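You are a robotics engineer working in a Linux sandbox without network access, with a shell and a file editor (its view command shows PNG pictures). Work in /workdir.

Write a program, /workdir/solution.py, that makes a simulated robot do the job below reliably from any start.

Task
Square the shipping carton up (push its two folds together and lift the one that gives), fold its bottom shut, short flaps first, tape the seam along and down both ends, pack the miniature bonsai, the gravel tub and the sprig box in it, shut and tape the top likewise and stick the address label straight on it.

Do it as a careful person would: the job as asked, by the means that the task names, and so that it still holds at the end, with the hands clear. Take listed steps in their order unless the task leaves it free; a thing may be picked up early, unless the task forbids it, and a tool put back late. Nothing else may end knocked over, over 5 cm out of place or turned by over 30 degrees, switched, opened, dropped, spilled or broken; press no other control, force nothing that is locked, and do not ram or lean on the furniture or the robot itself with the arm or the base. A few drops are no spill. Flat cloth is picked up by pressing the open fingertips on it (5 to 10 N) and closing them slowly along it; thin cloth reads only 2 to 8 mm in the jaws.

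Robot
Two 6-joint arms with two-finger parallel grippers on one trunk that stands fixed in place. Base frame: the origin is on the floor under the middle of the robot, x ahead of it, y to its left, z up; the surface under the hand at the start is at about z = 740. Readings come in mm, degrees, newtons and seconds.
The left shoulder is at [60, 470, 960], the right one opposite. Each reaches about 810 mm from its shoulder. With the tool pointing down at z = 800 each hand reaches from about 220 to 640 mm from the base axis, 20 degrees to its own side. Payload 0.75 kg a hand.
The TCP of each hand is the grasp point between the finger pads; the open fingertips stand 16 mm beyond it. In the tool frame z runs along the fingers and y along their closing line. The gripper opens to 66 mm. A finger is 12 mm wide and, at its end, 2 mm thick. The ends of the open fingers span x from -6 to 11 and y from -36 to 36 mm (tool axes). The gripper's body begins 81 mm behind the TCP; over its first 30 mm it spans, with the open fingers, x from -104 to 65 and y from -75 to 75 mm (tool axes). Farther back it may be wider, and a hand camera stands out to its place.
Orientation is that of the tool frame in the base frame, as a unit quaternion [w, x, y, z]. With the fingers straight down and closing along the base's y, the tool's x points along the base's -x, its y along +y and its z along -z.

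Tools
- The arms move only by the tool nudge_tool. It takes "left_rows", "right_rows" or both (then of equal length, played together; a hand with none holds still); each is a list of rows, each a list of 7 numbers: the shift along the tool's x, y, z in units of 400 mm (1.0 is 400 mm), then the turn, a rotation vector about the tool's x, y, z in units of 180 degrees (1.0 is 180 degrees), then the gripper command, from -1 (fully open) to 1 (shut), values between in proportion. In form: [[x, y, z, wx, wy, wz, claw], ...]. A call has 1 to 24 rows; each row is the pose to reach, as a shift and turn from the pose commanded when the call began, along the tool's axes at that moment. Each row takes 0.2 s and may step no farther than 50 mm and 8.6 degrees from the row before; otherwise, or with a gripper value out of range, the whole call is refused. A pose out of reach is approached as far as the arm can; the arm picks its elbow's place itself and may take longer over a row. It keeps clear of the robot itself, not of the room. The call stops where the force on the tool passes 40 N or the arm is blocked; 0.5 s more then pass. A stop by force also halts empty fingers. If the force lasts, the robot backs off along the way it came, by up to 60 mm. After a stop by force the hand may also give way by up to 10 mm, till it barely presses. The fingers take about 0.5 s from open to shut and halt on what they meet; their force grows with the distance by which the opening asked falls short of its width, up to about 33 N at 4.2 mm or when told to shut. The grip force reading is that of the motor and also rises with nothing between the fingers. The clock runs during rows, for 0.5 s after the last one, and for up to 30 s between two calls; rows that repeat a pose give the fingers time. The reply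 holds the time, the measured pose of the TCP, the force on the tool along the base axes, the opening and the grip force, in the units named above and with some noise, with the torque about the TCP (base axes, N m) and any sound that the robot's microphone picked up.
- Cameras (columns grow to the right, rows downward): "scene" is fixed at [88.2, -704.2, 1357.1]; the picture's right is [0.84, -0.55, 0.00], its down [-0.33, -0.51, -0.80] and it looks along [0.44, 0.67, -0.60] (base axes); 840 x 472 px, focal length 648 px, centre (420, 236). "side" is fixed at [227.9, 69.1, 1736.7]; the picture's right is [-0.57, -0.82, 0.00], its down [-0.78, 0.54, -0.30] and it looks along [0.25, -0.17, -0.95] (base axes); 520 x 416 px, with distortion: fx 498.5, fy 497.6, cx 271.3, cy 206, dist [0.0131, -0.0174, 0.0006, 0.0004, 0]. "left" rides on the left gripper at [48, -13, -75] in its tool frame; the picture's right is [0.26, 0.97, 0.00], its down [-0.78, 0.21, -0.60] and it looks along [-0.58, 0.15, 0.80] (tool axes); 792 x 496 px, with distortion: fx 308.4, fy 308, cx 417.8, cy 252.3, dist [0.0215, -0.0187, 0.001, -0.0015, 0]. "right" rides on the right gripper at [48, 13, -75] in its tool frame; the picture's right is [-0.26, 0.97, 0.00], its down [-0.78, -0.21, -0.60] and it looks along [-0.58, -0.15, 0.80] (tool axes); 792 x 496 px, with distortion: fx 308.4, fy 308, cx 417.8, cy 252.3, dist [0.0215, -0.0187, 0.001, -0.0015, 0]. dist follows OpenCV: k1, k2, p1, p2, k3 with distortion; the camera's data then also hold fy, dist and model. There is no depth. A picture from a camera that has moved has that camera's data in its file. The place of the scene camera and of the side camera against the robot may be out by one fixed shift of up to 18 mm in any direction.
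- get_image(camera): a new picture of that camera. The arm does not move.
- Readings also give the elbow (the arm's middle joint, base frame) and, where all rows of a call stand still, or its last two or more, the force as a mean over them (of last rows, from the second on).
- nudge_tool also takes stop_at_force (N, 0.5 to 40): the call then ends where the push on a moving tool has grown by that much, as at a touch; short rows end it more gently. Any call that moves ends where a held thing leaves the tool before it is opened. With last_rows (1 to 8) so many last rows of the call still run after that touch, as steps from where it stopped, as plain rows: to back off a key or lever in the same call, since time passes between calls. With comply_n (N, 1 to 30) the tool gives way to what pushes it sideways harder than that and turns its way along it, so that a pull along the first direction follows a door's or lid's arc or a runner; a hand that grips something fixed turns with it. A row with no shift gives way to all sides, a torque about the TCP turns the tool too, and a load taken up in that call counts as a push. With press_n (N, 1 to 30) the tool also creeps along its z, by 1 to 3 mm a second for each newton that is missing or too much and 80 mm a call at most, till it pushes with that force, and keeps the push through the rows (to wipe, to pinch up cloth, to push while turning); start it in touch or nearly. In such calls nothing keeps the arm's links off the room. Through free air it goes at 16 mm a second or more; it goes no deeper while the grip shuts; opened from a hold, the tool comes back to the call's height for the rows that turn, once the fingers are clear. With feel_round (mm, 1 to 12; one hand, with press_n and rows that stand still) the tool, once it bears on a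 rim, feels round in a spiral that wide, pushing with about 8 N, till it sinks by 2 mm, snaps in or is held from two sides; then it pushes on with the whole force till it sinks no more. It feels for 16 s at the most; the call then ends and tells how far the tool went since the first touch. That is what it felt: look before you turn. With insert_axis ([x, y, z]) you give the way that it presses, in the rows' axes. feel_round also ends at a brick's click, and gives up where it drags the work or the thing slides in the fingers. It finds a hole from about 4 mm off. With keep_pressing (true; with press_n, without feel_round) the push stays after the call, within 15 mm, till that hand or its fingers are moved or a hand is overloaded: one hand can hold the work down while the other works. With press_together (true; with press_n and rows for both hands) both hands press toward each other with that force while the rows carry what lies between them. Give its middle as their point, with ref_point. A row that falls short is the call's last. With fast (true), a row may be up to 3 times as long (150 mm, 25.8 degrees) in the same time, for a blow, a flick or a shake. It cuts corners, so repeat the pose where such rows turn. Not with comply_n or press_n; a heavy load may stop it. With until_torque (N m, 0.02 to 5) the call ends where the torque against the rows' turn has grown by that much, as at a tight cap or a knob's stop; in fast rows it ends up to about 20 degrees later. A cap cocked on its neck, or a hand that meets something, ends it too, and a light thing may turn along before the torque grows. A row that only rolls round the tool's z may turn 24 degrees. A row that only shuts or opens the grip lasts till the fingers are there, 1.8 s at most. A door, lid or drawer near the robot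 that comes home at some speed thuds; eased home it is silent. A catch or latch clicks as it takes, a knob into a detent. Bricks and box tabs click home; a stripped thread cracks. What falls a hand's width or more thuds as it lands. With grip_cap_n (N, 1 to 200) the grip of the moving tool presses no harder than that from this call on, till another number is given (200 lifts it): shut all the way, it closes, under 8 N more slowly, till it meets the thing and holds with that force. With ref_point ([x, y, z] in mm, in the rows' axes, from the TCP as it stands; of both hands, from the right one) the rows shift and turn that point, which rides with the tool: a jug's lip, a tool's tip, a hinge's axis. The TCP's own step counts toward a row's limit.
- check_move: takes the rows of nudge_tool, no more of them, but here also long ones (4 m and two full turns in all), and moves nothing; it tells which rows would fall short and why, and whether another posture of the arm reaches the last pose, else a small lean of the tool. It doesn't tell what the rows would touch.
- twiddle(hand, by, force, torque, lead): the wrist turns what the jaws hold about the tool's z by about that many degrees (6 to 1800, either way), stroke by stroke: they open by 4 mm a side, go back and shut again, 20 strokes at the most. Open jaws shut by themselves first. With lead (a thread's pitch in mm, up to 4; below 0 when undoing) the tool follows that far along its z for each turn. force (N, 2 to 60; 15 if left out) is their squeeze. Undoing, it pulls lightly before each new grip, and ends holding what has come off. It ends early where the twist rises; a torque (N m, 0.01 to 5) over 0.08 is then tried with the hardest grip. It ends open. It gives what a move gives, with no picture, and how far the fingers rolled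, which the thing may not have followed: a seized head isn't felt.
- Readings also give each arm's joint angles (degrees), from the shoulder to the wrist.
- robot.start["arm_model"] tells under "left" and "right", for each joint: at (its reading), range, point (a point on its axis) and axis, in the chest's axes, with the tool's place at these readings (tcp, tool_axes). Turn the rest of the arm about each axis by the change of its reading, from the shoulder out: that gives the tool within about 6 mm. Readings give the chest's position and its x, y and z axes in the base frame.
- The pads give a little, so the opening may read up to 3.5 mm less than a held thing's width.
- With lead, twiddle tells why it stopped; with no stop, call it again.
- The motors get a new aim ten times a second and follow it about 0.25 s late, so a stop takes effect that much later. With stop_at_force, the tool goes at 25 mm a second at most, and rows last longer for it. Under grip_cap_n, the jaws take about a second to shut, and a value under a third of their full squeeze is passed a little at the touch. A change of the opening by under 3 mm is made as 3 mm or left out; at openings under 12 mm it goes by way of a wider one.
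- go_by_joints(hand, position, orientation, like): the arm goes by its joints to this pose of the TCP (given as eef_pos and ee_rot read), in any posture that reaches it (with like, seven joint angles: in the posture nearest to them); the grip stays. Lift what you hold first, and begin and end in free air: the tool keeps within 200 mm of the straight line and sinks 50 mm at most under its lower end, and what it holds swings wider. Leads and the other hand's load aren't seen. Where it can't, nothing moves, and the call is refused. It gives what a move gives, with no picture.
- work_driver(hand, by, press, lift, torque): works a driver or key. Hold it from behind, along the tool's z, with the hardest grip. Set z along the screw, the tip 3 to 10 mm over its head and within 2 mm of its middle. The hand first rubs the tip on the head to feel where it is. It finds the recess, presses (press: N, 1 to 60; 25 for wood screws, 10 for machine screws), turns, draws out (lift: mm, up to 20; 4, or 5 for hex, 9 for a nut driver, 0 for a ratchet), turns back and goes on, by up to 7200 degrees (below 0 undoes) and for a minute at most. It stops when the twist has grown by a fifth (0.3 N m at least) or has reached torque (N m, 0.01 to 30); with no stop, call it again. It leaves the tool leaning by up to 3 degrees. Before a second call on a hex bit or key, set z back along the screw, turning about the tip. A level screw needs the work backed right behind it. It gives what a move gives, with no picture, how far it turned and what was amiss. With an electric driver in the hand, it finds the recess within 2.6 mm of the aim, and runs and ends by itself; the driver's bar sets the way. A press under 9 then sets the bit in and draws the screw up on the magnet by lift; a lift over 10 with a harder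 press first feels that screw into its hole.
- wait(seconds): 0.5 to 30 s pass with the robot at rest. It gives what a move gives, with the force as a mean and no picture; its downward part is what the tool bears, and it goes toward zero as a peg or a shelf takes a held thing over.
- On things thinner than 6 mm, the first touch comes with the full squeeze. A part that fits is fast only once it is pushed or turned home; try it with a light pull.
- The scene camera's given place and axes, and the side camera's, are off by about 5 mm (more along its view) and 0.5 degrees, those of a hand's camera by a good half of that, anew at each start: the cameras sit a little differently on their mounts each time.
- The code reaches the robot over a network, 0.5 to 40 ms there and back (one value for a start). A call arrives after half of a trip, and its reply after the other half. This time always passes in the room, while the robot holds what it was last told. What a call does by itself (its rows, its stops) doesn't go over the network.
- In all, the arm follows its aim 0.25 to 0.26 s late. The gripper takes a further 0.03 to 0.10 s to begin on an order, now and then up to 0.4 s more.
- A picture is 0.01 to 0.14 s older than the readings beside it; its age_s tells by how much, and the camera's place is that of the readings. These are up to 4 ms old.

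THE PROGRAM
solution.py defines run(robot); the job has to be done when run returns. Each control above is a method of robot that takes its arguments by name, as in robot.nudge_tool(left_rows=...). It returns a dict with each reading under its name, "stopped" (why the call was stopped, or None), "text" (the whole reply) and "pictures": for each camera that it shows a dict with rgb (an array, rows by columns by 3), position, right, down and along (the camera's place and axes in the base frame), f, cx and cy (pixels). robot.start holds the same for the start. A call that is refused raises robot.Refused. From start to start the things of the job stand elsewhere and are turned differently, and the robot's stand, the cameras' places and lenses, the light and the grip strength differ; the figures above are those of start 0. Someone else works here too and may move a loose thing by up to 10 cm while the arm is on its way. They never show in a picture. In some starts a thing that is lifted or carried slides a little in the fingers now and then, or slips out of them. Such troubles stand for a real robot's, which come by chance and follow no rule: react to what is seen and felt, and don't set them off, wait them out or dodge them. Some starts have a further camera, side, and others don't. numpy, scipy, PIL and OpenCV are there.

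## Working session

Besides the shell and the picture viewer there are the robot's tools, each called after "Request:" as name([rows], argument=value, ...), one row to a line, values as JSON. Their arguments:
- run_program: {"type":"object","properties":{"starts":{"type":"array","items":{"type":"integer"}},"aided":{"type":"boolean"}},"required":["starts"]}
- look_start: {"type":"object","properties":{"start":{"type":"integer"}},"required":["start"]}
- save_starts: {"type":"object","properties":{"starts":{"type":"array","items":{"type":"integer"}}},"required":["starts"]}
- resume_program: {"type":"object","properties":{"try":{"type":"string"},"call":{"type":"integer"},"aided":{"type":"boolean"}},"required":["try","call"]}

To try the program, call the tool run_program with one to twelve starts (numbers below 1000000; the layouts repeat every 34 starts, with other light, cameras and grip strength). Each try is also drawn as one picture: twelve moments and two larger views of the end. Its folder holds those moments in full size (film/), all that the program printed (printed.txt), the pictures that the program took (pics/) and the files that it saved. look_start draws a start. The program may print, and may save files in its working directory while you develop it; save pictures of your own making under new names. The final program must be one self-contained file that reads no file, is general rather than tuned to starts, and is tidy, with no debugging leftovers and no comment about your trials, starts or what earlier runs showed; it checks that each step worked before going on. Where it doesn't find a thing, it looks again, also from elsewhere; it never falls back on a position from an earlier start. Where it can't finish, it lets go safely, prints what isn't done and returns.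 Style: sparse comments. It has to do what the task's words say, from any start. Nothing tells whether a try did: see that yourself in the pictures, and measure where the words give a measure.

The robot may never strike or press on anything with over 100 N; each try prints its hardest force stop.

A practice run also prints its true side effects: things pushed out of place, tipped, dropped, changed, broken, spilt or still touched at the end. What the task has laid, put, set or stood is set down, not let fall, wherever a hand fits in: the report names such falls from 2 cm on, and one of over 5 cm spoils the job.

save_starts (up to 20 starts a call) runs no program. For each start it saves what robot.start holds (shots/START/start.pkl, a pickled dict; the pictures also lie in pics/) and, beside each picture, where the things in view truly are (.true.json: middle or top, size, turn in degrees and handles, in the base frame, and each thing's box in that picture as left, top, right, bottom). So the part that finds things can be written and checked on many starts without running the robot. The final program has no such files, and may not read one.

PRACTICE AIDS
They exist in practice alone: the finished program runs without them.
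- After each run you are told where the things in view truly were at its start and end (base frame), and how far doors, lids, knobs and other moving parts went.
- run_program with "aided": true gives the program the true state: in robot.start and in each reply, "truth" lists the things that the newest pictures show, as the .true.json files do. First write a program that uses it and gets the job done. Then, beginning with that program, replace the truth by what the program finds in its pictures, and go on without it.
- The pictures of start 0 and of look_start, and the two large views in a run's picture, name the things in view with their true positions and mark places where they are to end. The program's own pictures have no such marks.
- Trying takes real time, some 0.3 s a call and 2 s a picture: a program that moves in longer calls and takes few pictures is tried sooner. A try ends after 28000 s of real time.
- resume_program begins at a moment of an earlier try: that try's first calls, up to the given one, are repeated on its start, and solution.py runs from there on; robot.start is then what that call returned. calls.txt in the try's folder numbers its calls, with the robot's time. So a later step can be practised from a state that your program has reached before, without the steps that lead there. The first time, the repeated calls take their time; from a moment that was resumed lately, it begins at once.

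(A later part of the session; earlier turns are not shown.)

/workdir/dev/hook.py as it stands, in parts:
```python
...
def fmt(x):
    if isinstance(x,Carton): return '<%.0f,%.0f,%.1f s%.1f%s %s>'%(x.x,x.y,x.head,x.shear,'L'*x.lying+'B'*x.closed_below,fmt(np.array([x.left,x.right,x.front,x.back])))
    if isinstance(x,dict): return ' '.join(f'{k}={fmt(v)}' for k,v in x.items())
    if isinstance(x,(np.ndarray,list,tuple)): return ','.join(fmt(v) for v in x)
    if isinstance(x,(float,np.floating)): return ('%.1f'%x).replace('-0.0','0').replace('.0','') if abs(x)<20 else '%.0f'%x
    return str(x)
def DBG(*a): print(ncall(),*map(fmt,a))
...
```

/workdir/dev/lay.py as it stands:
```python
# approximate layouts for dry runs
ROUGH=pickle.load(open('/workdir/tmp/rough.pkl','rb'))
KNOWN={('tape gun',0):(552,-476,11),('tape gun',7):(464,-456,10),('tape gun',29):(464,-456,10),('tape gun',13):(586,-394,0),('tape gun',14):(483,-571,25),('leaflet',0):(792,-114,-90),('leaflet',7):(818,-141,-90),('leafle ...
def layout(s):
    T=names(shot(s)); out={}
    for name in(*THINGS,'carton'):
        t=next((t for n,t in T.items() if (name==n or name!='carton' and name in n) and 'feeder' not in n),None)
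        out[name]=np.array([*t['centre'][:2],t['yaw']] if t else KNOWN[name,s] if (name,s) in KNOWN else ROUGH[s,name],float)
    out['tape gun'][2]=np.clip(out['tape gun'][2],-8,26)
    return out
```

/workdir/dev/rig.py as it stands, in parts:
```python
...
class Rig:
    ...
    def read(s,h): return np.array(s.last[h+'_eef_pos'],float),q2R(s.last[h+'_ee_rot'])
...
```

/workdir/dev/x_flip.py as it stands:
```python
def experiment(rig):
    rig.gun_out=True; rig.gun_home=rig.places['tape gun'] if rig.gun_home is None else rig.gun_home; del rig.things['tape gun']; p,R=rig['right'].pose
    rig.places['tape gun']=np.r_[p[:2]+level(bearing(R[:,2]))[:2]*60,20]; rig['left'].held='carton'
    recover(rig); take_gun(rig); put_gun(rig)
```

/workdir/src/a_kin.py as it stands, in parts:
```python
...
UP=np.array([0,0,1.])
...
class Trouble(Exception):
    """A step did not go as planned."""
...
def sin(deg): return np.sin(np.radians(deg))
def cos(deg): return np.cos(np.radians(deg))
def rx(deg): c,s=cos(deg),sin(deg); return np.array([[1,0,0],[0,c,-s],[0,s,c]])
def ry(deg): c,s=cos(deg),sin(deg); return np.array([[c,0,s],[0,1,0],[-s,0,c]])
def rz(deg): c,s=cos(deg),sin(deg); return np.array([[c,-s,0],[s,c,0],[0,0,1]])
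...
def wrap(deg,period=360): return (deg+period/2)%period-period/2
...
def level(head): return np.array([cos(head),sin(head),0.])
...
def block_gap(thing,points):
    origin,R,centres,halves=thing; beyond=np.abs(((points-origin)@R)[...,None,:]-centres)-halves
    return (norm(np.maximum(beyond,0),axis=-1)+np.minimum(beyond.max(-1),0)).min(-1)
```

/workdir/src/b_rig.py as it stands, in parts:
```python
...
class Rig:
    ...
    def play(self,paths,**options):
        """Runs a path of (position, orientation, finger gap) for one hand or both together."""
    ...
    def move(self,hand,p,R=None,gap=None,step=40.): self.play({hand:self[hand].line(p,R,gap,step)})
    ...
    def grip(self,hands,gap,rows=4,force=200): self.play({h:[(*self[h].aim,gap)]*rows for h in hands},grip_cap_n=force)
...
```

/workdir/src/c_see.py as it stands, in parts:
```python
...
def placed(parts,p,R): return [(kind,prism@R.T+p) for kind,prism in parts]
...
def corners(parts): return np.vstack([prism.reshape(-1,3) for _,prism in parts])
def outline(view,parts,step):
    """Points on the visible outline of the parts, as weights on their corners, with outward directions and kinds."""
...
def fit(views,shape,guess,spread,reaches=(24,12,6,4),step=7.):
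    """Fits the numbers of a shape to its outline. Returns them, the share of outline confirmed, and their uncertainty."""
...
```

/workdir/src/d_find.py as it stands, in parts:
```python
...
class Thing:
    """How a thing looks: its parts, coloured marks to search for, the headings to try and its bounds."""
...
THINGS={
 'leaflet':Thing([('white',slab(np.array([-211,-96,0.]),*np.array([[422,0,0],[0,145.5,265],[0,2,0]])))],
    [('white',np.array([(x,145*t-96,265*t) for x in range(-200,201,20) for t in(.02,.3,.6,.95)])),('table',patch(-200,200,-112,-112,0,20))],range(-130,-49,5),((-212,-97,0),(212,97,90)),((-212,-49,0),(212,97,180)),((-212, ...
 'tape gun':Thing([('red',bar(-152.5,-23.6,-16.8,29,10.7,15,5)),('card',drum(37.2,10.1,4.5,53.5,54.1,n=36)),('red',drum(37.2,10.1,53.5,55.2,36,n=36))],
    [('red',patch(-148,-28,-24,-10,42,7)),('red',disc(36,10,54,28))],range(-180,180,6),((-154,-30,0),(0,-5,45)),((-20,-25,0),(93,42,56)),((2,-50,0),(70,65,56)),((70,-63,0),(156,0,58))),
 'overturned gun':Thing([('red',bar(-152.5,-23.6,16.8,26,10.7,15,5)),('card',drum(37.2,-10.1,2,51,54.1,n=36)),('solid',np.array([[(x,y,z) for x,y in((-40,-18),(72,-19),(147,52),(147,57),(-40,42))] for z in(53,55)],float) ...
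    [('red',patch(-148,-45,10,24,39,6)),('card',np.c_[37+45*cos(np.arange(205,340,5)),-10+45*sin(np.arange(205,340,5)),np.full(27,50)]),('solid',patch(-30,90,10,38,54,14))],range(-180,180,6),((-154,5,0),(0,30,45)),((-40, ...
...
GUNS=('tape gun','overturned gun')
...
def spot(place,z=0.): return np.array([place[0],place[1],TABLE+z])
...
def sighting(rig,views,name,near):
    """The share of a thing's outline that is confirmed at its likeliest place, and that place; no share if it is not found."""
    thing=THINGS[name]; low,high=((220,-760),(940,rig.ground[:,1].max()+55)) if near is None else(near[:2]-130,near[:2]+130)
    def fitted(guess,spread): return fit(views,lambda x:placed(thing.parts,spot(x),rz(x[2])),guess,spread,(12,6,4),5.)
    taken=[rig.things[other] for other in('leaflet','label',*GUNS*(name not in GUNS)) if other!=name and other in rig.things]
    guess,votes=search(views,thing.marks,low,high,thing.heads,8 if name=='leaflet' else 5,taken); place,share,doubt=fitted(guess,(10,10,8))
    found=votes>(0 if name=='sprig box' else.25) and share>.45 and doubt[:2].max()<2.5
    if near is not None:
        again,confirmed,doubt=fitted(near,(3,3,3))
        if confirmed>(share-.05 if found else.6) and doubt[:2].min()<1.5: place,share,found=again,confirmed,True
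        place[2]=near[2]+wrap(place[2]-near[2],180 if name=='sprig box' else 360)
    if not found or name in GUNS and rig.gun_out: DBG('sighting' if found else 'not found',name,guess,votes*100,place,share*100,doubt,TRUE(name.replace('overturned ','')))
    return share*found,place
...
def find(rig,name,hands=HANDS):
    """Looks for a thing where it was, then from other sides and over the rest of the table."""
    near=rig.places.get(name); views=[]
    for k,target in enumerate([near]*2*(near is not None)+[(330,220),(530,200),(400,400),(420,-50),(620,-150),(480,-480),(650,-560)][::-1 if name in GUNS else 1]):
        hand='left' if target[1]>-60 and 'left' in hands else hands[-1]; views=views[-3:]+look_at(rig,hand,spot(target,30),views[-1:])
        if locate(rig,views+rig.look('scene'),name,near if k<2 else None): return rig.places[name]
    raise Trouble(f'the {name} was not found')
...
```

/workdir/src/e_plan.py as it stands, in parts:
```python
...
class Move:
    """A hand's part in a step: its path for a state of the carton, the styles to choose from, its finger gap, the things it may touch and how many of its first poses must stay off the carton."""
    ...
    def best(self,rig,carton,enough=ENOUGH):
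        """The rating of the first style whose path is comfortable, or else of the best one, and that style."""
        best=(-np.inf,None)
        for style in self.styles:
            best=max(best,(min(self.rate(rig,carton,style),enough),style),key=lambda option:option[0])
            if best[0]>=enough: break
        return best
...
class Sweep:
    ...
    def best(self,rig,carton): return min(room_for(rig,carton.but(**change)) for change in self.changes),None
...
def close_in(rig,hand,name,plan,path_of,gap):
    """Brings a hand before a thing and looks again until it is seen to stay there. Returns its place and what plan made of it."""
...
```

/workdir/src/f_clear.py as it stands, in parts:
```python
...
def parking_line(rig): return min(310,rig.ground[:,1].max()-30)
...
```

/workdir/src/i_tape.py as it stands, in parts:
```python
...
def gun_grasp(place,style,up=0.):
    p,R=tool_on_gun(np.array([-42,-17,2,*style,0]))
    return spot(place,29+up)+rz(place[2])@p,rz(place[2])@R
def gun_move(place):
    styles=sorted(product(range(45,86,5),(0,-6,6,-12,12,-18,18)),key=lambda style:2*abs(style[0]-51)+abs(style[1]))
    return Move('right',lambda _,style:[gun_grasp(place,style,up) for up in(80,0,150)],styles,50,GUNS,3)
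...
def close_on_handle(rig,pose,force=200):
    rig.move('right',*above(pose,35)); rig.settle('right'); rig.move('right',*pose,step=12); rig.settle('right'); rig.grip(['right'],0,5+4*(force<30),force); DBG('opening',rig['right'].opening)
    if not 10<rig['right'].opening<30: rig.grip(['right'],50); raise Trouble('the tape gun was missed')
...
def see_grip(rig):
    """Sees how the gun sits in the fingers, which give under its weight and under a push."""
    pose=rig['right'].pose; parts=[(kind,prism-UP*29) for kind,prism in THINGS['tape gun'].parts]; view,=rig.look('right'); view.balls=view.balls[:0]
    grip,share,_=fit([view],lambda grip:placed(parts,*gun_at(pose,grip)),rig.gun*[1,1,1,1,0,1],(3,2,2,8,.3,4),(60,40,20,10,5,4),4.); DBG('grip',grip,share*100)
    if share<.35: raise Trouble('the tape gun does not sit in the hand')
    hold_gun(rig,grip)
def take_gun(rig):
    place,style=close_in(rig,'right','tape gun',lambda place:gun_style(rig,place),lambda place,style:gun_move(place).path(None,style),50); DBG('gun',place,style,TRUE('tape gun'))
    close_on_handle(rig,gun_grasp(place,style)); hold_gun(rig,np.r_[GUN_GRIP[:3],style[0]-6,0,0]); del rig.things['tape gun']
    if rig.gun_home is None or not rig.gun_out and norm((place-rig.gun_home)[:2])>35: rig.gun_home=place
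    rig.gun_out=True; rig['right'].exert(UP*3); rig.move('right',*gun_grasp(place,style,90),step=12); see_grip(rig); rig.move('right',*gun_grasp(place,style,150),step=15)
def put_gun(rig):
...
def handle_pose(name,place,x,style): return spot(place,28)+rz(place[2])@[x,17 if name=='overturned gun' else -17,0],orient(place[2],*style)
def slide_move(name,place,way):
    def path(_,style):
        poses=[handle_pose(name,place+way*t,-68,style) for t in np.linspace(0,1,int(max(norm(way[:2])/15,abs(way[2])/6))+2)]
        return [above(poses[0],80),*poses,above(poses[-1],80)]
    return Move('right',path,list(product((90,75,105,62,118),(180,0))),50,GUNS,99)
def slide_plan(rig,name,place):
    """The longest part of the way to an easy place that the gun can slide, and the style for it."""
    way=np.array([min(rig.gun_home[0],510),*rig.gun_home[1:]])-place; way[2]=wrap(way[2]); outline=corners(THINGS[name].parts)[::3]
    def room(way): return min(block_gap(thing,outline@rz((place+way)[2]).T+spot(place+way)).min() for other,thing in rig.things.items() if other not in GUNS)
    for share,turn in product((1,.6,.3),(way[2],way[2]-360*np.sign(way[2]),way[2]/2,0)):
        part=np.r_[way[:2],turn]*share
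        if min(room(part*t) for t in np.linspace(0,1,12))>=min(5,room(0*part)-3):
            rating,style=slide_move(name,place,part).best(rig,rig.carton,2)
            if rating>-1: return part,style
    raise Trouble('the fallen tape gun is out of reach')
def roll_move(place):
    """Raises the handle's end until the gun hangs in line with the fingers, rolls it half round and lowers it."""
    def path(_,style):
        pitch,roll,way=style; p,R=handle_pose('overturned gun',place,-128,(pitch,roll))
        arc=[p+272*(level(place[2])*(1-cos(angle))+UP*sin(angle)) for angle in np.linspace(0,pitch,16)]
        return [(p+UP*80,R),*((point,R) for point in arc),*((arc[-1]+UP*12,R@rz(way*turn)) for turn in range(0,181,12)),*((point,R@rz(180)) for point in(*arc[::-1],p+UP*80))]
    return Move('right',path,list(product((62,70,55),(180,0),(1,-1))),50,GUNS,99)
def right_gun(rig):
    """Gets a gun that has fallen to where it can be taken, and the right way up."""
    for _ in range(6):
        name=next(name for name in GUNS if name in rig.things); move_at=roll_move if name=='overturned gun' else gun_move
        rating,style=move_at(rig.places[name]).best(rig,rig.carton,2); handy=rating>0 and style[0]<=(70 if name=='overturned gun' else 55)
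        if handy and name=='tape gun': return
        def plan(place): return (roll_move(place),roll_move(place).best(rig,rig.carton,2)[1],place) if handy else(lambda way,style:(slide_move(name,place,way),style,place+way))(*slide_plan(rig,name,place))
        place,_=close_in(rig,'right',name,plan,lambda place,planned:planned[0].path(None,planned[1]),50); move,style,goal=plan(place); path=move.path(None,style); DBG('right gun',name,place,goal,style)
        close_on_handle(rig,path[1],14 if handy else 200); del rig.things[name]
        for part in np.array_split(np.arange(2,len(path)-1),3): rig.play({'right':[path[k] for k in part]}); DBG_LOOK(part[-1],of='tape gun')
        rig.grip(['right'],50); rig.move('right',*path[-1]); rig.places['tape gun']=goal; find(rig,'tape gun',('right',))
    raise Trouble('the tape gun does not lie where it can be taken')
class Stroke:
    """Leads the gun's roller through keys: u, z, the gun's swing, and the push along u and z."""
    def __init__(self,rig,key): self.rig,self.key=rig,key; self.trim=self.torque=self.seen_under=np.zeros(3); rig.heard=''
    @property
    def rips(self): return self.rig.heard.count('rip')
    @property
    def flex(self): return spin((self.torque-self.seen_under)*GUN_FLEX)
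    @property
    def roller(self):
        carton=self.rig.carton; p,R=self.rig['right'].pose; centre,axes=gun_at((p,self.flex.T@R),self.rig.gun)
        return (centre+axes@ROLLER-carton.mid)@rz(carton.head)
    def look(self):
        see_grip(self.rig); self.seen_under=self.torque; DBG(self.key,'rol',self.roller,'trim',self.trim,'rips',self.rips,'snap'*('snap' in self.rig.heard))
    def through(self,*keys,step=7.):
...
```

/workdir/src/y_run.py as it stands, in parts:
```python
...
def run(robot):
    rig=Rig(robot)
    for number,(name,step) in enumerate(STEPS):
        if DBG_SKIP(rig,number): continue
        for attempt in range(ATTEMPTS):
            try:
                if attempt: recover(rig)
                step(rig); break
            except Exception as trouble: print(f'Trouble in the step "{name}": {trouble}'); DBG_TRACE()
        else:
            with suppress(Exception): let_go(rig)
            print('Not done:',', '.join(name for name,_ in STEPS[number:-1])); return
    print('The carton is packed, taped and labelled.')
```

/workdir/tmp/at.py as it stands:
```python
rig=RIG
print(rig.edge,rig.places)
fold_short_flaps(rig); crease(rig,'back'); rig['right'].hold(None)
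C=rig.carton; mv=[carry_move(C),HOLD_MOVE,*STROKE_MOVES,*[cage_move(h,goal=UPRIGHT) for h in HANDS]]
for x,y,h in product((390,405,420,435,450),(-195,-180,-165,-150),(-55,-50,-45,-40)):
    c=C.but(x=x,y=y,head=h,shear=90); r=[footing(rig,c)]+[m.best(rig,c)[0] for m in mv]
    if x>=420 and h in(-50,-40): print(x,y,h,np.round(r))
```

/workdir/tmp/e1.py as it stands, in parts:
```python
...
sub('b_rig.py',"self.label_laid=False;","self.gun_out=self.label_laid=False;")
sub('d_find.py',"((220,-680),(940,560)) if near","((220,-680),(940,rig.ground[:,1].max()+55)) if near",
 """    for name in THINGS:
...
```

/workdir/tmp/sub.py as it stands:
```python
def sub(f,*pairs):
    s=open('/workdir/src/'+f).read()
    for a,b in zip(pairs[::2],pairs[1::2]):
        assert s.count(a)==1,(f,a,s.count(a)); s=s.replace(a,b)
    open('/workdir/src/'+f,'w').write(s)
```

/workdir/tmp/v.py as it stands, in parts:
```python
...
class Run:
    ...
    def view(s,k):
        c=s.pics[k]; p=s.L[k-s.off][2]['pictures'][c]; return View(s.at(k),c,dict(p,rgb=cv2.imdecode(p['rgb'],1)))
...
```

Request:
resume_program(try="093_start12", call=450, aided=true)

```text
start 12: the program ran to its end; ended at 756 s after 87 calls; force stops 0; side effects: none; picture: runs/095_start12/film.png
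truly, at the start (base frame, mm): shipping carton middle [382.0, -193.0, 742.0], turned -58.0 degrees; miniature bonsai middle [443.0, 36.0, 783.0], turned -106.0 degrees; shipping carton inside top [340.0, -219.0, 818.0], turned -58.0 degrees; gravel tub middle [455.0, 123.0, 771.0], turned -158.0 degrees; sprig box middle [337.0, 117.0, 757.0], turned -10.0 degrees; address label middle [597.0, 153.0, 815.0], turned -120.0 degrees; shipping carton left bottom flap middle [287.0, -211.0, 748.0], turned to 0.0 degrees (shut 90.0, open 0.0); shipping carton left wall middle [364.0, -163.0, 748.0], turned to 2.0 degrees (shut 90.0, open 0.0); shipping carton front bottom flap middle [302.0, -243.0, 742.0], turned to 0.0 degrees (shut 90.0, open 0.0); shipping carton left top flap middle [440.0, -116.0, 748.0], turned to 0.0 degrees (shut 90.0, open 0.0); shipping carton front top flap middle [462.0, -144.0, 742.0], turned to 0.0 degrees (shut 90.0, open 0.0); shipping carton back bottom flap middle [381.0, -370.0, 751.0], turned to 0.0 degrees (shut 90.0, open 0.0); shipping carton back wall middle [461.0, -321.0, 751.0], turned to 178.0 degrees (shut 90.0, open 0.0); shipping carton right bottom flap middle [403.0, -398.0, 744.0], turned to -0.0 degrees (shut 90.0, open 0.0); shipping carton right wall middle [480.0, -351.0, 744.0], turned to 2.0 degrees (shut 90.0, open 0.0); shipping carton back top flap middle [541.0, -271.0, 751.0], turned to 0.0 degrees (shut 90.0, open 0.0)
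truly, at the end (base frame, mm): shipping carton middle [310.0, -201.0, 871.0], turned -47.0 degrees; miniature bonsai middle [548.0, 321.0, 783.0], turned -75.0 degrees; shipping carton inside top [366.0, -148.0, 921.0], turned -47.0 degrees; gravel tub middle [446.0, 318.0, 771.0], turned -138.0 degrees; sprig box middle [335.0, 315.0, 757.0], turned 12.0 degrees; address label middle [597.0, 153.0, 815.0], turned -120.0 degrees; red tape gun middle [470.0, -538.0, 769.0], turned 25.0 degrees; shipping carton right wall middle [445.0, -232.0, 871.0], turned to 87.4 degrees (shut 90.0, open 0.0); shipping carton right top flap middle [445.0, -232.0, 782.0], turned to 0.1 degrees (shut 90.0, open 0.0); shipping carton right bottom flap middle [420.0, -203.0, 924.0], turned to 88.8 degrees (shut 90.0, open 0.0); shipping carton front top flap middle [311.0, -200.0, 778.0], turned to 1.0 degrees (shut 90.0, open 0.0); shipping carton front bottom flap middle [332.0, -180.0, 950.0], turned to 53.2 degrees (shut 90.0, open 0.0); leaflet middle [781.0, -296.0, 873.0], turned -94.0 degrees
truly, parts that move: shipping carton left bottom flap turns from 90 (shut) to 0 (open) degrees: 0 at the start, 0 to 90 on the way, 88.8 at the end; shipping carton left wall turns from 90 (shut) to 0 (open) degrees: 2 at the start, 2 to 87.4 on the way, 87.4 at the end; shipping carton front bottom flap turns from 90 (shut) to 0 (open) degrees: 0 at the start, 0 to 90.3 on the way, 53.2 at the end; shipping carton left top flap turns from 90 (shut) to 0 (open) degrees: 0 at the start, 0 to 0.1 on the way, 0 at the end; shipping carton front top flap turns from 90 (shut) to 0 (open) degrees: 0 at the start, 0 to 2.4 on the way, 1 at the end; shipping carton back bottom flap turns from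 90 (shut) to 0 (open) degrees: 0 at the start, 0 to 90.3 on the way, 53.1 at the end; shipping carton back wall turns from 90 (shut) to 0 (open) degrees: 178 at the start, 92.6 to 178 on the way, 92.6 at the end; shipping carton right bottom flap turns from 90 (shut) to 0 (open) degrees: -0 at the start, -0 to 90 on the way, 88.8 at the end
```

```bash
cd /workdir; ./out 095 . 170
```

```text
# runs/095_start12
== 6 tape the bottom #450
473 review <364,-159,-47.3 s87.3 87,85,53,53> 97 |T 368,-150 y-47 t90 kb53 fb53 ft1 lb89 lw87 rb89
476 not found tape gun 444,-577,12 -7 444,-577,12 0 1.5,1.3,1.5 |T 515,-498,767 y80 t176
476 sighting overturned gun 509,-502,78 52 506,-507,77 73 2,1.7,1.5 |T 515,-498,767 y80 t176
487 sighting overturned gun 511,-497,78 26 507,-507,79 80 0.5,0.6,0.3 |T 515,-498,767 y80 t176
487 right gun overturned gun 507,-507,79 507,-507,79 62,180,1
494 opening 22
496 17 l:-0.2,-0.6,-1.3 r:-1.3,-1.4,-6.2 |T 522,-445,891 y83 t106
499 33 l:-0.3,-0.5,-1.2 r:1.8,-0.7,1 |T 508,-435,885 y57 t73
501 48 l:-0.3,-0.4,-1.2 r:1.4,-3.5,3.8 |T 488,-499,769 y77 t0
513 sighting tape gun 477,-507,78 67 479,-509,76 87 1.7,0.9,2.3 |T 488,-499,769 y77 t0
513 not found overturned gun 477,-512,96 43 473,-508,97 37 0.8,1.3,0.4 |T 488,-499,769 y77 t0
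517 sighting tape gun 479,-504,78 63 481,-509,77 91 0.4,0.5,0.1 |T 488,-499,769 y77 t0
517 gun 481,-509,77 50,0 |T 488,-499,769 y77 t0
525 opening 22
527 grip -41,-17.5,2.8,49,0,0.6 73
537 sighting tape gun 460,-548,24 54 460,-548,25 88 0.5,0.4,0.1 |T 470,-538,769 y25 t0
537 gun back 0.8,-0.1,0.1 |T 470,-538,769 y25 t0
end 537 None
```

```bash
cd /workdir/tmp && python3 - <<'E'
from sub import sub
s=open('/workdir/src/i_tape.py').read(); a=s.index("def slide_plan(rig"); b=s.index("class Stroke:")
s=s[:a]+'''def roll_move(place):
    """Raises the handle's end until the gun hangs in line with the fingers, rolls it half round and lowers it."""
    def path(_,style):
        pitch,roll,way=style; p,R=handle_pose('overturned gun',place,-128,(pitch,roll))
        arc=[p+272*(level(place[2])*(1-cos(angle))+UP*sin(angle)) for angle in np.linspace(0,pitch,16)]
        return [(p+UP*80,R),*((point,R) for point in arc),*((arc[-1]+UP*12,R@rz(way*turn)) for turn in range(0,181,12)),*((point,R@rz(180)) for point in(*arc[::-1],p+UP*80))]
    return Move('right',path,list(product((62,70,55),(180,0),(1,-1))),50,GUNS,99)
def righting(rig,name,place):
    """The next thing to do with a fallen gun: roll it over, or slide it as far as possible toward its place. Returns the path, the grip force and the goal."""
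    if name=='overturned gun':
        rating,style=roll_move(place).best(rig,rig.carton,2)
        if rating>0: return roll_move(place).path(None,style),14,place
    way=np.array([min(rig.gun_home[0],510),*rig.gun_home[1:]])-place; way[2]=wrap(way[2]); outline=corners(THINGS[name].parts)[::3]
    def room(way): return min(block_gap(thing,outline@rz((place+way)[2]).T+spot(place+way)).min() for other,thing in rig.things.items() if other not in GUNS)
    for share,turn in product((1,.6,.3),(way[2],way[2]-360*np.sign(way[2]),way[2]/2,0)):
        part=np.r_[way[:2],turn]*share; move=slide_move(name,place,part)
        if min(room(part*t) for t in np.linspace(0,1,12))<min(5,room(0*part)-3): continue
        rating,style=move.best(rig,rig.carton,2)
        if rating>-1: return move.path(None,style),200,place+part
    raise Trouble('the fallen tape gun is out of reach')
def right_gun(rig):
    """Gets a gun that has fallen to where it can be taken, and the right way up."""
    for _ in range(6):
        name=next(name for name in GUNS if name in rig.things); rating,style=gun_move(rig.places[name]).best(rig,rig.carton,2)
        if name=='tape gun' and rating>0 and style[0]<=55: return
        place,_=close_in(rig,'right',name,lambda place:righting(rig,name,place),lambda place,planned:planned[0],50); path,force,goal=righting(rig,name,place); DBG('right gun',name,place,goal)
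        close_on_handle(rig,path[1],force); del rig.things[name]; rig.places['tape gun']=goal
        rig.play({'right':path[2:-1]}); rig.grip(['right'],50); rig.move('right',*path[-1]); find(rig,'tape gun',('right',))
    raise Trouble('the tape gun does not lie where it can be taken')
'''+s[b:]
open('/workdir/src/i_tape.py','w').write(s)
E
cd /workdir; ./bx 093_start13 12 1235 dev/x_flip.py
```

```text
(no output)
```

Request:
resume_program(try="093_start13", call=1235, aided=true)

```text
start 13: the program ran to its end; ended at 1900 s after 96 calls; force stops 0; side effects: none; picture: runs/096_start13/film.png
truly, at the start (base frame, mm): shipping carton middle [502.0, -24.0, 742.0], turned -97.0 degrees; miniature bonsai middle [481.0, 183.0, 783.0], turned -5.0 degrees; shipping carton inside top [453.0, -19.0, 818.0], turned -97.0 degrees; gravel tub middle [566.0, 172.0, 771.0], turned -169.0 degrees; sprig box middle [383.0, 285.0, 757.0], turned 50.0 degrees; address label middle [536.0, 313.0, 815.0], turned -61.0 degrees; shipping carton back bottom flap middle [391.0, -162.0, 751.0], turned to 0.0 degrees (shut 90.0, open 0.0); shipping carton front bottom flap middle [409.0, -13.0, 742.0], turned to 0.0 degrees (shut 90.0, open 0.0); shipping carton left bottom flap middle [417.0, 21.0, 748.0], turned to 0.0 degrees (shut 90.0, open 0.0); shipping carton back wall middle [485.0, -173.0, 751.0], turned to 178.0 degrees (shut 90.0, open 0.0); shipping carton left wall middle [506.0, 11.0, 748.0], turned to 2.0 degrees (shut 90.0, open 0.0); shipping carton back top flap middle [578.0, -184.0, 751.0], turned to 0.0 degrees (shut 90.0, open 0.0); shipping carton front top flap middle [595.0, -35.0, 742.0], turned to 0.0 degrees (shut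 90.0, open 0.0); shipping carton left top flap middle [595.0, 0.0, 748.0], turned to 0.0 degrees (shut 90.0, open 0.0); label feeder middle [559.0, 326.0, 777.0], turned -61.0 degrees; red tape gun middle [586.0, -394.0, 769.0], turned 0.0 degrees
truly, at the end (base frame, mm): shipping carton middle [441.0, -118.0, 797.0], turned -48.0 degrees; miniature bonsai middle [390.0, -175.0, 786.0], turned 147.0 degrees; gravel tub middle [435.0, -220.0, 778.0], turned -68.0 degrees; sprig box middle [340.0, -123.0, 765.0], turned -48.0 degrees; address label middle [536.0, 313.0, 815.0], turned -61.0 degrees; red tape gun middle [590.0, -394.0, 769.0], turned 0.0 degrees; shipping carton right wall middle [459.0, -253.0, 797.0], turned to 89.4 degrees (shut 90.0, open 0.0); shipping carton right top flap middle [434.0, -225.0, 849.0], turned to 90.0 degrees (shut 90.0, open 0.0); shipping carton back top flap middle [356.0, -197.0, 853.0], turned to 90.3 degrees (shut 90.0, open 0.0); shipping carton back wall middle [328.0, -223.0, 797.0], turned to 90.6 degrees (shut 90.0, open 0.0); shipping carton front top flap middle [412.0, -144.0, 853.0], turned to 90.3 degrees (shut 90.0, open 0.0); shipping carton back bottom flap middle [356.0, -197.0, 742.0], turned to 90.0 degrees (shut 90.0, open 0.0); shipping carton front bottom flap middle [412.0, -144.0, 742.0], turned to 90.0 degrees (shut 90.0, open 0.0); shipping carton left top flap middle [335.0, -116.0, 849.0], turned to 90.0 degrees (shut 90.0, open 0.0); label feeder middle [559.0, 326.0, 777.0], turned -61.0 degrees; shipping carton left bottom flap middle [335.0, -116.0, 745.0], turned to 89.7 degrees (shut 90.0, open 0.0)
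truly, parts that move: shipping carton back bottom flap turns from 90 (shut) to 0 (open) degrees: 0 at the start, -5.3 to 90.3 on the way, 90 at the end; shipping carton front bottom flap turns from 90 (shut) to 0 (open) degrees: 0 at the start, -3.7 to 90.3 on the way, 90 at the end; shipping carton left bottom flap turns from 90 (shut) to 0 (open) degrees: 0 at the start, -0.1 to 140.5 on the way, 89.7 at the end; shipping carton back wall turns from 90 (shut) to 0 (open) degrees: 178 at the start, 47.2 to 178 on the way, 90.6 at the end; shipping carton left wall turns from 90 (shut) to 0 (open) degrees: 2 at the start, 2 to 132.8 on the way, 89.4 at the end; shipping carton back top flap turns from 90 (shut) to 0 (open) degrees: 0 at the start, -44.7 to 90.3 on the way, 90.3 at the end; shipping carton front top flap turns from 90 (shut) to 0 (open) degrees: 0 at the start, -45.6 to 90.3 on the way, 90.3 at the end; shipping carton left top flap turns from 90 (shut) to 0 (open) degrees: 0 at the start, -0.5 to 141.2 on the way, 90 at the end
```

```bash
cd /workdir; ./out 096 . 170
```

```text
# runs/096_start13
== 12 tape the top #1235
1258 review <385,-175,-48.2 s90.6B 96,95,86,85> 96 |T 384,-170 y-48 t90 kt90 ft90 lt90 lw89 rt90
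1261 not found tape gun 651,-475,174 7.6 647,-483,176 35 3,3,3 |T 650,-484,767 y-167 t176
1261 not found overturned gun 621,-480,-174 35 615,-483,188 22 3,3,3 |T 650,-484,767 y-167 t176
1264 not found tape gun 656,-480,174 9.7 651,-483,176 35 3,3,3 |T 651,-487,767 y-167 t174
1264 sighting overturned gun 651,-480,-168 33 651,-492,194 56 3,3,3 |T 651,-487,767 y-167 t174
1267 sighting overturned gun 656,-492,-168 28 651,-495,192 67 0.4,0.6,0.4 |T 652,-486,767 y-167 t176
1267 right gun overturned gun 651,-495,192 510,-401,359
1278 opening 22
1285 not found tape gun 640,-516,-42 0.9 640,-516,318 0 3,3,3 |T 517,-408,767 y-1 t176
1285 not found overturned gun 510,-411,0 57 514,-413,358 42 0.7,0.6,0.2 |T 517,-408,767 y-1 t176
1288 not found tape gun 630,-506,78 0 632,-503,438 16.7 3,3,3 |T 517,-408,767 y-1 t176
1288 sighting overturned gun 515,-416,-6 61 515,-413,356 48 0.6,0.5,0.2 |T 517,-408,767 y-1 t176
1292 sighting overturned gun 530,-413,0 21 516,-413,359 87 0.6,0.6,0.3 |T 517,-408,767 y-1 t176
1292 right gun overturned gun 516,-413,359 516,-413,359
1300 opening 22
1308 sighting tape gun 516,-393,-6 66 519,-394,354 72 0.9,1.1,1.6 |T 520,-388,769 y-6 t0
1308 not found overturned gun 521,-398,12 38 520,-389,376 28 0.6,2.5,1.1 |T 520,-388,769 y-6 t0
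1313 sighting tape gun 519,-394,-6 63 519,-394,354 93 0.5,0.4,0.1 |T 520,-388,769 y-6 t0
1313 gun 519,-394,354 50,0 |T 520,-388,769 y-6 t0
1319 opening 22
1321 grip -41,-17,-0.3,50,0,-0.4 85
1331 sighting tape gun 590,-401,0 58 589,-401,-0.9 96 0.5,0.4,0.1 |T 590,-394,769 y0 t0
1331 gun back 3.6,0.4,-0.3 |T 590,-394,769 y0 t0
end 1331 None
```

```bash
cd /workdir; ./bd; python3 - <<'E'
import sys; sys.path.insert(0,'tmp'); from v import *
P=THINGS['overturned gun'].parts
for run,ks,g in(('096_start13',(1260,1261,1263,1264),(651,-492,194)),('096_start13',(1284,1285,1287,1288),(515,-413,358)),('095_start12',(475,476,486,487),(507,-507,79))):
    R=Run(run); V=[R.view(j) for j in ks]
    def shape(x): M=rz(x[2])@ry(x[3])@rx(x[4]); return placed([(k,p-UP*28) for k,p in P],spot(x,28+x[5]),M)
    print(*fit(V,shape,(*g,0,0,0),(5,5,5,4,4,4),(12,6,4),5.))
E
```

```text
[ 650.2 -493.   192.4   -3.    -4.6   -0.3] 0.7904761904761904 [0.8 0.7 0.2 0.3 1.  0.9]
[ 515.6 -413.2  358.1   -2.7   -1.3   -0.2] 0.6835443037974683 [0.5 0.5 0.2 0.4 0.9 0.8]
[ 506.6 -507.6   78.7   -2.6    1.2   -0.7] 0.7721088435374149 [0.5 0.5 0.2 0.4 0.5 0.8]
```

```bash
cd /workdir/tmp && python3 - <<'E'
from sub import sub
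sub('d_find.py',"'overturned gun':Thing([('red'","'overturned gun':Thing(placed([('red'","for z in(53,55)],float))],","for z in(53,55)],float))],0,ry(-2.7)),",
" or name in GUNS and rig.gun_out: DBG('sighting' if found else 'not found',"," and name!='overturned gun': DBG('not found',")
sub('i_tape.py',"(60,40,20,10,5,4),4.); DBG('grip',grip,share*100)","(60,40,20,10,5,4),4.)","see_grip(rig); rig.move('right',*gun_grasp(place,style,150),step=15)","see_grip(rig); DBG('grip',rig.gun); rig.move('right',*gun_grasp(place,style,150),step=15)",
"'rol',self.roller,'trim'","'rol',self.roller,'grip',self.rig.gun,'trim'")
E
cd /workdir; ./bd; cat dev/dry2.py | head -70; (timeout 560 python3 -u dev/dry2.py 0:8 > tmp/d0.txt 2>&1 & timeout 560 python3 -u dev/dry2.py 8:16 > tmp/d1.txt 2>&1; wait); cut -c1-200 tmp/d0.txt tmp/d1.txt
```

```text
# kinematic dry run with perfect vision: python3 dev/dry2.py starts... [-v]
import sys,os,time,io,contextlib,traceback
args=[a for a in sys.argv[1:] if a[0]!='-']; VERB='-v' in sys.argv
exec(open('/workdir/dev/off.py').read())
class Mock:
    class Refused(Exception): pass
    def __init__(s,st): s.start=st; s.st=dict(st,stopped=None,text=''); s.n=s.pics=0; s.t=0; s.q={h:np.delete(st[h+'_joint angles'],2) for h in HANDS}; s.cmd={h:fk(h,s.q[h]) for h in HANDS}; [s.put(h,s.q[h]) for h in HANDS]
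    def put(s,h,q):
        s.q[h]=q; p,R=fk(h,q+slack(h,q)[0]); x,y,z,w=Rotation.from_matrix(R).as_quat(); s.st.update({h+'_eef_pos':p,h+'_ee_rot':[w,x,y,z],h+'_joint angles':np.insert(q+slack(h,q)[0],2,0)})
    def out(s): s.n+=1; return dict(s.st,pictures={})
    cap=200
    def nudge_tool(s,**kw):
        s.cap=kw.get('grip_cap_n',s.cap)
        for h in HANDS:
            rows=kw.get(h+'_rows')
            if not rows: continue
            assert len(rows)<=24
            p0,R0=s.cmd[h]; q=s.q[h]
            for r in rows:
                p,R=p0+R0@np.array(r[:3])*400,R0@spin(np.array(r[3:6])*180); q=ik(h,p,R,q)
                if q is None or (q<Q_LOW-3).any() or (q>Q_HIGH+3).any(): raise Trouble(f'MOCK unreachable {h} {p} {q}')
            s.cmd[h]=(p,R); s.put(h,q-np.degrees(jacobian(h,q).T@RIG[h].wrench/STIFFNESS)-slack(h,q)[1]*RIG[h].way); s.st[h+'_opening']=max(33*(1-r[6]),50 if s.cap==10 else 20 if h=='right' and RIG.carton and RIG.carton.front>80 else 2); n=len(rows)
        s.t+=.2*n+.5; return s.out()
    def get_image(s,camera): s.pics+=1; return dict(pictures={camera:None})
    def go_by_joints(s,hand,position,orientation,like):
        q=np.delete(like,2); s.cmd[hand]=fk(hand,q); s.put(hand,q); return s.out()
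    def wait(s,seconds): s.t+=seconds; return s.out()
class View:
    def __init__(s,rig,name,picture):
        s.name=name; s.p=np.array([88,-704,1357.]) if name=='scene' else rig[name].pose[0]+rig[name].pose[1]@rig[name].lens[0]
def fit(views,shape,guess,spread,*a,**k): shape(np.array(guess,float)); return np.array(guess,float),1.,np.zeros(len(guess))
exec(open('/workdir/dev/lay.py').read())
View.votes=lambda s,kind,points:(np.ones(points.shape[:2]),)*2
def search(views,marks,low,high,heads,cell=5): return LAY['carton'].copy(),1.
def calibrate(rig,views,carton): return carton,1.
def front_edge(views): return np.array([0,EDGE.get(START%34,(260,410))[0]])
def safe_ground(views):
    P=patch(260,550,-100,EDGE.get(START%34,(250,410))[1]-45,TABLE); return P[P[:,0]>front_edge(0)[1]+45]
EDGE={1:(205,465),2:(260,460),3:(250,415),4:(310,460),5:(262,405),7:(255,520),8:(310,410),31:(310,410)}
def locate(rig,views,name,near=None): note(rig,name,LAY[name] if near is None else near); return True
def DBG_LOOK(*a,**k): pass
h=open('/workdir/dev/hook.py').read(); exec(h[h.index('def fmt'):h.index('def DBG(')])
def TRUE(*a): return ''
def MISS(*a): return ''
def DBG(*a):
    if VERB: print('  ',*map(fmt,a))
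def DBG_SKIP(rig,n):
    if VERB: print('==',n,STEPS[n][0],rig.robot.n)
    global RIG,STEP; RIG=rig; STEP=n
def DBG_TRACE(): print(*[l.strip().split(', ')[-1][3:]+':'+l.split('line ')[1].split(',')[0] for l in traceback.format_exc().split('\n') if l.strip().startswith('File')][1:],end=' '); print(sys.exc_info()[1]); raise SystemExit
if os.path.exists('dev/dry_more.py'): exec(open('dev/dry_more.py').read())
for START in [s for a in args for s in(range(*map(int,a.split(':'))) if ':' in a else[int(a)])]:
    st=shot(START); LAY=layout(START); m=Mock(st); t=time.time(); print(START,end=': ')
    try: run(m); print('ok',m.n,'calls',m.pics,'pics %.0f s, cpu %.0f'%(m.t,time.time()-t))
    except SystemExit: pass
Traceback (most recent call last):
  File "/workdir/dev/dry2.py", line 53, in <module>
    st=shot(START); LAY=layout(START); m=Mock(st); t=time.time(); print(START,end=': ')
                        ~~~~~~^^^^^^^
  File "<string>", line 8, in layout
KeyError: (0, 'overturned gun')
Traceback (most recent call last):
  File "/workdir/dev/dry2.py", line 53, in <module>
    st=shot(START); LAY=layout(START); m=Mock(st); t=time.time(); print(START,end=': ')
                        ~~~~~~^^^^^^^
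  File "<string>", line 8, in layout
KeyError: (8, 'overturned gun')
```

```bash
cd /workdir; sed -i 's/in THINGS/in FIRST_SEEN/' dev/lay.py; cat dev/dry_more.py | head -30; (timeout 570 python3 -u dev/dry2.py 0:17 > tmp/d0.txt 2>&1 & timeout 570 python3 -u dev/dry2.py 17:34 > tmp/d1.txt 2>&1; wait); cut -c1-200 tmp/d0.txt tmp/d1.txt | grep -v '^ok'
```

```text
View.past=lambda s,c:s
_n=[0]
def _rips(s): _n[0]+=20; return _n[0]
Stroke.rips=property(_rips)
def search(views,marks,low,high,heads,cell=5,taken=()): return LAY['carton'].copy(),1.
View.balls=np.zeros((0,4))
_E=pickle.load(open('/workdir/tmp/edges.pkl','rb'))
def safe_ground(views): return _E[START%34][1]
def front_edge(views):
    g=safe_ground(0); x=g[:,0].min()-45; e=_E[START%34][0][1]
    return np.array([0,e if abs(e-x)<28 else x])
_skip=DBG_SKIP
def DBG_SKIP(rig,n):
    _skip(rig,n)
    if os.environ.get('AT')==str(n): exec(open('tmp/at.py').read(),globals()); raise SystemExit
INSIDE=TRUE
Carton.support=lambda s,views:0
_pry=pry
def pry(rig,entry):
    _pry(rig,entry); expect(rig,rig.carton.but(shear=5)); return entry
if os.environ.get('INJECT'):
    def _inj(step):
        done=[]
        def f(rig):
            if not done and rig.carton is not None: done.append(1); recover(rig)
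            step(rig)
        return f
    STEPS=tuple((n,_inj(s)) for n,s in STEPS)
Traceback (most recent call last):
  File "/workdir/dev/dry2.py", line 53, in <module>
    st=shot(START); LAY=layout(START); m=Mock(st); t=time.time(); print(START,end=': ')
                        ~~~~~~^^^^^^^
  File "<string>", line 8, in layout
KeyError: (0, 'overturned gun')
Traceback (most recent call last):
  File "/workdir/dev/dry2.py", line 53, in <module>
    st=shot(START); LAY=layout(START); m=Mock(st); t=time.time(); print(START,end=': ')
                        ~~~~~~^^^^^^^
  File "<string>", line 8, in layout
KeyError: (17, 'overturned gun')
```

```bash
cd /workdir; cat dev/lay.py
```

```text
# approximate layouts for dry runs
ROUGH=pickle.load(open('/workdir/tmp/rough.pkl','rb'))
KNOWN={('tape gun',0):(552,-476,11),('tape gun',7):(464,-456,10),('tape gun',29):(464,-456,10),('tape gun',13):(586,-394,0),('tape gun',14):(483,-571,25),('leaflet',0):(792,-114,-90),('leaflet',7):(818,-141,-90),('leaflet',29):(818,-141,-90),('leaflet',14):(804,-229,-87),('leaflet',20):(701,-170,-94),('leaflet',22):(720,-235,-95),('leaflet',17):(850,-200,-90),('carton',32):(450,-170,-85),('carton',33):(400,-130,-90)}
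def layout(s):
    T=names(shot(s)); out={}
    for name in(*THINGS,'carton'):
        t=next((t for n,t in T.items() if (name==n or name!='carton' and name in n) and 'feeder' not in n),None)
        out[name]=np.array([*t['centre'][:2],t['yaw']] if t else KNOWN[name,s] if (name,s) in KNOWN else ROUGH[s,name],float)
    out['tape gun'][2]=np.clip(out['tape gun'][2],-8,26)
    return out
```

```bash
cd /workdir; sed -i "s/in(\*THINGS,/in(*FIRST_SEEN,/" dev/lay.py; (timeout 570 python3 -u dev/dry2.py 0:17 > tmp/d0.txt 2>&1 & timeout 570 python3 -u dev/dry2.py 17:34 > tmp/d1.txt 2>&1; wait); cut -c1-200 tmp/d0.txt tmp/d1.txt | grep -v '^ok' | sed 's/The carton is packed, taped and labelled./ok/' | tr '\n' ' '
```

```text
0: Trouble in the step "fold the bottom flaps": <lambda>() takes 2 positional arguments but 3 were given fold_flaps:11 fold_short_flaps:47 start_short_flaps:43 track:92 matched:232 <lambda>:232 <lambda>() takes 2 positional arguments but 3 were given 1: Trouble in the step "fold the bottom flaps": <lambda>() takes 2 positional arguments but 3 were given fold_flaps:11 fold_short_flaps:47 start_short_flaps:43 track:92 matched:232 <lambda>:232 <lambda>() takes 2 positional arguments but 3 were given 2: Trouble in the step "fold the bottom flaps": <lambda>() takes 2 positional arguments but 3 were given fold_flaps:11 fold_short_flaps:47 start_short_flaps:43 track:92 matched:232 <lambda>:232 <lambda>() takes 2 positional arguments but 3 were given 3: Trouble in the step "fold the bottom flaps": <lambda>() takes 2 positional arguments but 3 were given fold_flaps:11 fold_short_flaps:47 start_short_flaps:43 track:92 matched:232 <lambda>:232 <lambda>() takes 2 positional arguments but 3 were given 4: Trouble in the step "fold the bottom flaps": <lambda>() takes 2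 positional arguments but 3 were given fold_flaps:11 fold_short_flaps:47 start_short_flaps:43 track:92 matched:232 <lambda>:232 <lambda>() takes 2 positional arguments but 3 were given 5: Trouble in the step "fold the bottom flaps": <lambda>() takes 2 positional arguments but 3 were given fold_flaps:11 fold_short_flaps:47 start_short_flaps:43 track:92 matched:232 <lambda>:232 <lambda>() takes 2 positional arguments but 3 were given 6: Trouble in the step "fold the bottom flaps": <lambda>() takes 2 positional arguments but 3 were given fold_flaps:11 fold_short_flaps:47 start_short_flaps:43 track:92 matched:232 <lambda>:232 <lambda>() takes 2 positional arguments but 3 were given 7: Trouble in the step "fold the bottom flaps": <lambda>() takes 2 positional arguments but 3 were given fold_flaps:11 fold_short_flaps:47 start_short_flaps:43 track:92 matched:232 <lambda>:232 <lambda>() takes 2 positional arguments but 3 were given 8: Trouble in the step "fold the bottom flaps": <lambda>() takes 2 positional arguments but 3 were given fold_flaps:11 fold_short_flaps:47 start_short_flaps:43 track:92 matched:232 <lambda>:232 <lambda>() takes 2 positional arguments but 3 were given 9: Trouble in the step "fold the bottom flaps": <lambda>() takes 2 positional arguments but 3 were given fold_flaps:11 fold_short_flaps:47 start_short_flaps:43 track:92 matched:232 <lambda>:232 <lambda>() takes 2 positional arguments but 3 were given 10: Trouble in the step "fold the bottom flaps": <lambda>() takes 2 positional arguments but 3 were given fold_flaps:11 fold_short_flaps:47 start_short_flaps:43 track:92 matched:232 <lambda>:232 <lambda>() takes 2 positional arguments but 3 were given 11: Trouble in the step "fold the bottom flaps": <lambda>() takes 2 positional arguments but 3 were given fold_flaps:11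 fold_short_flaps:47 start_short_flaps:43 track:92 matched:232 <lambda>:232 <lambda>() takes 2 positional arguments but 3 were given 12: Trouble in the step "fold the bottom flaps": <lambda>() takes 2 positional arguments but 3 were given fold_flaps:11 fold_short_flaps:47 start_short_flaps:43 track:92 matched:232 <lambda>:232 <lambda>() takes 2 positional arguments but 3 were given 13: Trouble in the step "fold the bottom flaps": <lambda>() takes 2 positional arguments but 3 were given fold_flaps:11 fold_short_flaps:47 start_short_flaps:43 track:92 matched:232 <lambda>:232 <lambda>() takes 2 positional arguments but 3 were given 14: Trouble in the step "fold the bottom flaps": <lambda>() takes 2 positional arguments but 3 were given fold_flaps:11 fold_short_flaps:47 start_short_flaps:43 track:92 matched:232 <lambda>:232 <lambda>() takes 2 positional arguments but 3 were given 15: Trouble in the step "fold the bottom flaps": <lambda>() takes 2 positional arguments but 3 were given fold_flaps:11 fold_short_flaps:47 start_short_flaps:43 track:92 matched:232 <lambda>:232 <lambda>() takes 2 positional arguments but 3 were given 16: Trouble in the step "fold the bottom flaps": <lambda>() takes 2 positional arguments but 3 were given fold_flaps:11 fold_short_flaps:47 start_short_flaps:43 track:92 matched:232 <lambda>:232 <lambda>() takes 2 positional arguments but 3 were given 17: Trouble in the step "fold the bottom flaps": <lambda>() takes 2 positional arguments but 3 were given fold_flaps:11 fold_short_flaps:47 start_short_flaps:43 track:92 matched:232 <lambda>:232 <lambda>() takes 2 positional arguments but 3 were given 18: Trouble in the step "fold the bottom flaps": <lambda>() takes 2 positional arguments but 3 were given fold_flaps:11 fold_short_flaps:47 start_short_flaps:43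 track:92 matched:232 <lambda>:232 <lambda>() takes 2 positional arguments but 3 were given 19: Trouble in the step "fold the bottom flaps": <lambda>() takes 2 positional arguments but 3 were given fold_flaps:11 fold_short_flaps:47 start_short_flaps:43 track:92 matched:232 <lambda>:232 <lambda>() takes 2 positional arguments but 3 were given 20: Trouble in the step "fold the bottom flaps": <lambda>() takes 2 positional arguments but 3 were given fold_flaps:11 fold_short_flaps:47 start_short_flaps:43 track:92 matched:232 <lambda>:232 <lambda>() takes 2 positional arguments but 3 were given 21: Trouble in the step "fold the bottom flaps": <lambda>() takes 2 positional arguments but 3 were given fold_flaps:11 fold_short_flaps:47 start_short_flaps:43 track:92 matched:232 <lambda>:232 <lambda>() takes 2 positional arguments but 3 were given 22: Trouble in the step "fold the bottom flaps": <lambda>() takes 2 positional arguments but 3 were given fold_flaps:11 fold_short_flaps:47 start_short_flaps:43 track:92 matched:232 <lambda>:232 <lambda>() takes 2 positional arguments but 3 were given 23: Trouble in the step "fold the bottom flaps": <lambda>() takes 2 positional arguments but 3 were given fold_flaps:11 fold_short_flaps:47 start_short_flaps:43 track:92 matched:232 <lambda>:232 <lambda>() takes 2 positional arguments but 3 were given 24: Trouble in the step "fold the bottom flaps": <lambda>() takes 2 positional arguments but 3 were given fold_flaps:11 fold_short_flaps:47 start_short_flaps:43 track:92 matched:232 <lambda>:232 <lambda>() takes 2 positional arguments but 3 were given 25: Trouble in the step "fold the bottom flaps": <lambda>() takes 2 positional arguments but 3 were given fold_flaps:11 fold_short_flaps:47 start_short_flaps:43 track:92 matched:232 <lambda>:232 <lambda>()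 takes 2 positional arguments but 3 were given 26: Trouble in the step "make room for the carton": there is no place for the sprig box make_room:61 take:26 close_in:67 <lambda>:61 parking:53 there is no place for the sprig box 27: Trouble in the step "fold the bottom flaps": <lambda>() takes 2 positional arguments but 3 were given fold_flaps:11 fold_short_flaps:47 start_short_flaps:43 track:92 matched:232 <lambda>:232 <lambda>() takes 2 positional arguments but 3 were given 28: Trouble in the step "fold the bottom flaps": <lambda>() takes 2 positional arguments but 3 were given fold_flaps:11 fold_short_flaps:47 start_short_flaps:43 track:92 matched:232 <lambda>:232 <lambda>() takes 2 positional arguments but 3 were given 29: Trouble in the step "fold the bottom flaps": <lambda>() takes 2 positional arguments but 3 were given fold_flaps:11 fold_short_flaps:47 start_short_flaps:43 track:92 matched:232 <lambda>:232 <lambda>() takes 2 positional arguments but 3 were given 30: Trouble in the step "fold the bottom flaps": <lambda>() takes 2 positional arguments but 3 were given fold_flaps:11 fold_short_flaps:47 start_short_flaps:43 track:92 matched:232 <lambda>:232 <lambda>() takes 2 positional arguments but 3 were given 31: Trouble in the step "fold the bottom flaps": <lambda>() takes 2 positional arguments but 3 were given fold_flaps:11 fold_short_flaps:47 start_short_flaps:43 track:92 matched:232 <lambda>:232 <lambda>() takes 2 positional arguments but 3 were given 32: Trouble in the step "fold the bottom flaps": <lambda>() takes 2 positional arguments but 3 were given fold_flaps:11 fold_short_flaps:47 start_short_flaps:43 track:92 matched:232 <lambda>:232 <lambda>() takes 2 positional arguments but 3 were given 33: Trouble in the step "fold the bottom flaps": <lambda>() takes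 2 positional arguments but 3 were given fold_flaps:11 fold_short_flaps:47 start_short_flaps:43 track:92 matched:232 <lambda>:232 <lambda>() takes 2 positional arguments but 3 were given 
```

```bash
cd /workdir; sed -i 's/Carton.support=lambda s,views:0/Carton.support=lambda s,*a:0/' dev/dry_more.py; cat > dr <<'E'
#!/bin/bash
# dr [range1 range2]   dry run, prints failures only
cd /workdir; (timeout 575 python3 -u dev/dry2.py ${1:-0:17} > tmp/d0.txt 2>&1 & timeout 575 python3 -u dev/dry2.py ${2:-17:34} > tmp/d1.txt 2>&1; wait)
echo ok: $(grep -h 'is packed' tmp/d0.txt tmp/d1.txt | cut -d: -f1); grep -h Trouble tmp/d0.txt tmp/d1.txt | cut -c1-170 | head -8
E
chmod +x dr; cat > tmp/at.py <<'E'
rig=RIG; print(fmt(rig.places),rig.ground[:,:2].min(0),rig.ground[:,:2].max(0),parking_line(rig),fmt(rig.carton))
E
AT=1 python3 dev/dry2.py 26; python3 dev/dry2.py 26 -v | cut -c1-150 | head
```

```text
26: leaflet=880,-338,-95 tape gun=525,-580,12 label=547,102,-93 sprig box=495,-29,-11 gravel tub=360,81,0 bonsai=299,-10,0 [ 290. -100.] [550. 320.] 290.0 <536,-219,-94.0 s2.0L 0,0,0,0>
26: == 0 find the things 0
   share 100 <536,-219,-94.0 s2.0L 0,0,0,0> 
   leaflet=880,-338,-95 tape gun=525,-580,12 label=547,102,-93 sprig box=495,-29,-11 gravel tub=360,81,0 bonsai=299,-10,0 0,256
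== 1 make room for the carton 32
   take gravel tub 360,81,0  300,0,45,0
   opening 50
   parked gravel tub 360,290,21 20
   take bonsai 299,-10,0  300,0,28,0
   opening 50
   parked bonsai 470,290,40 20
```

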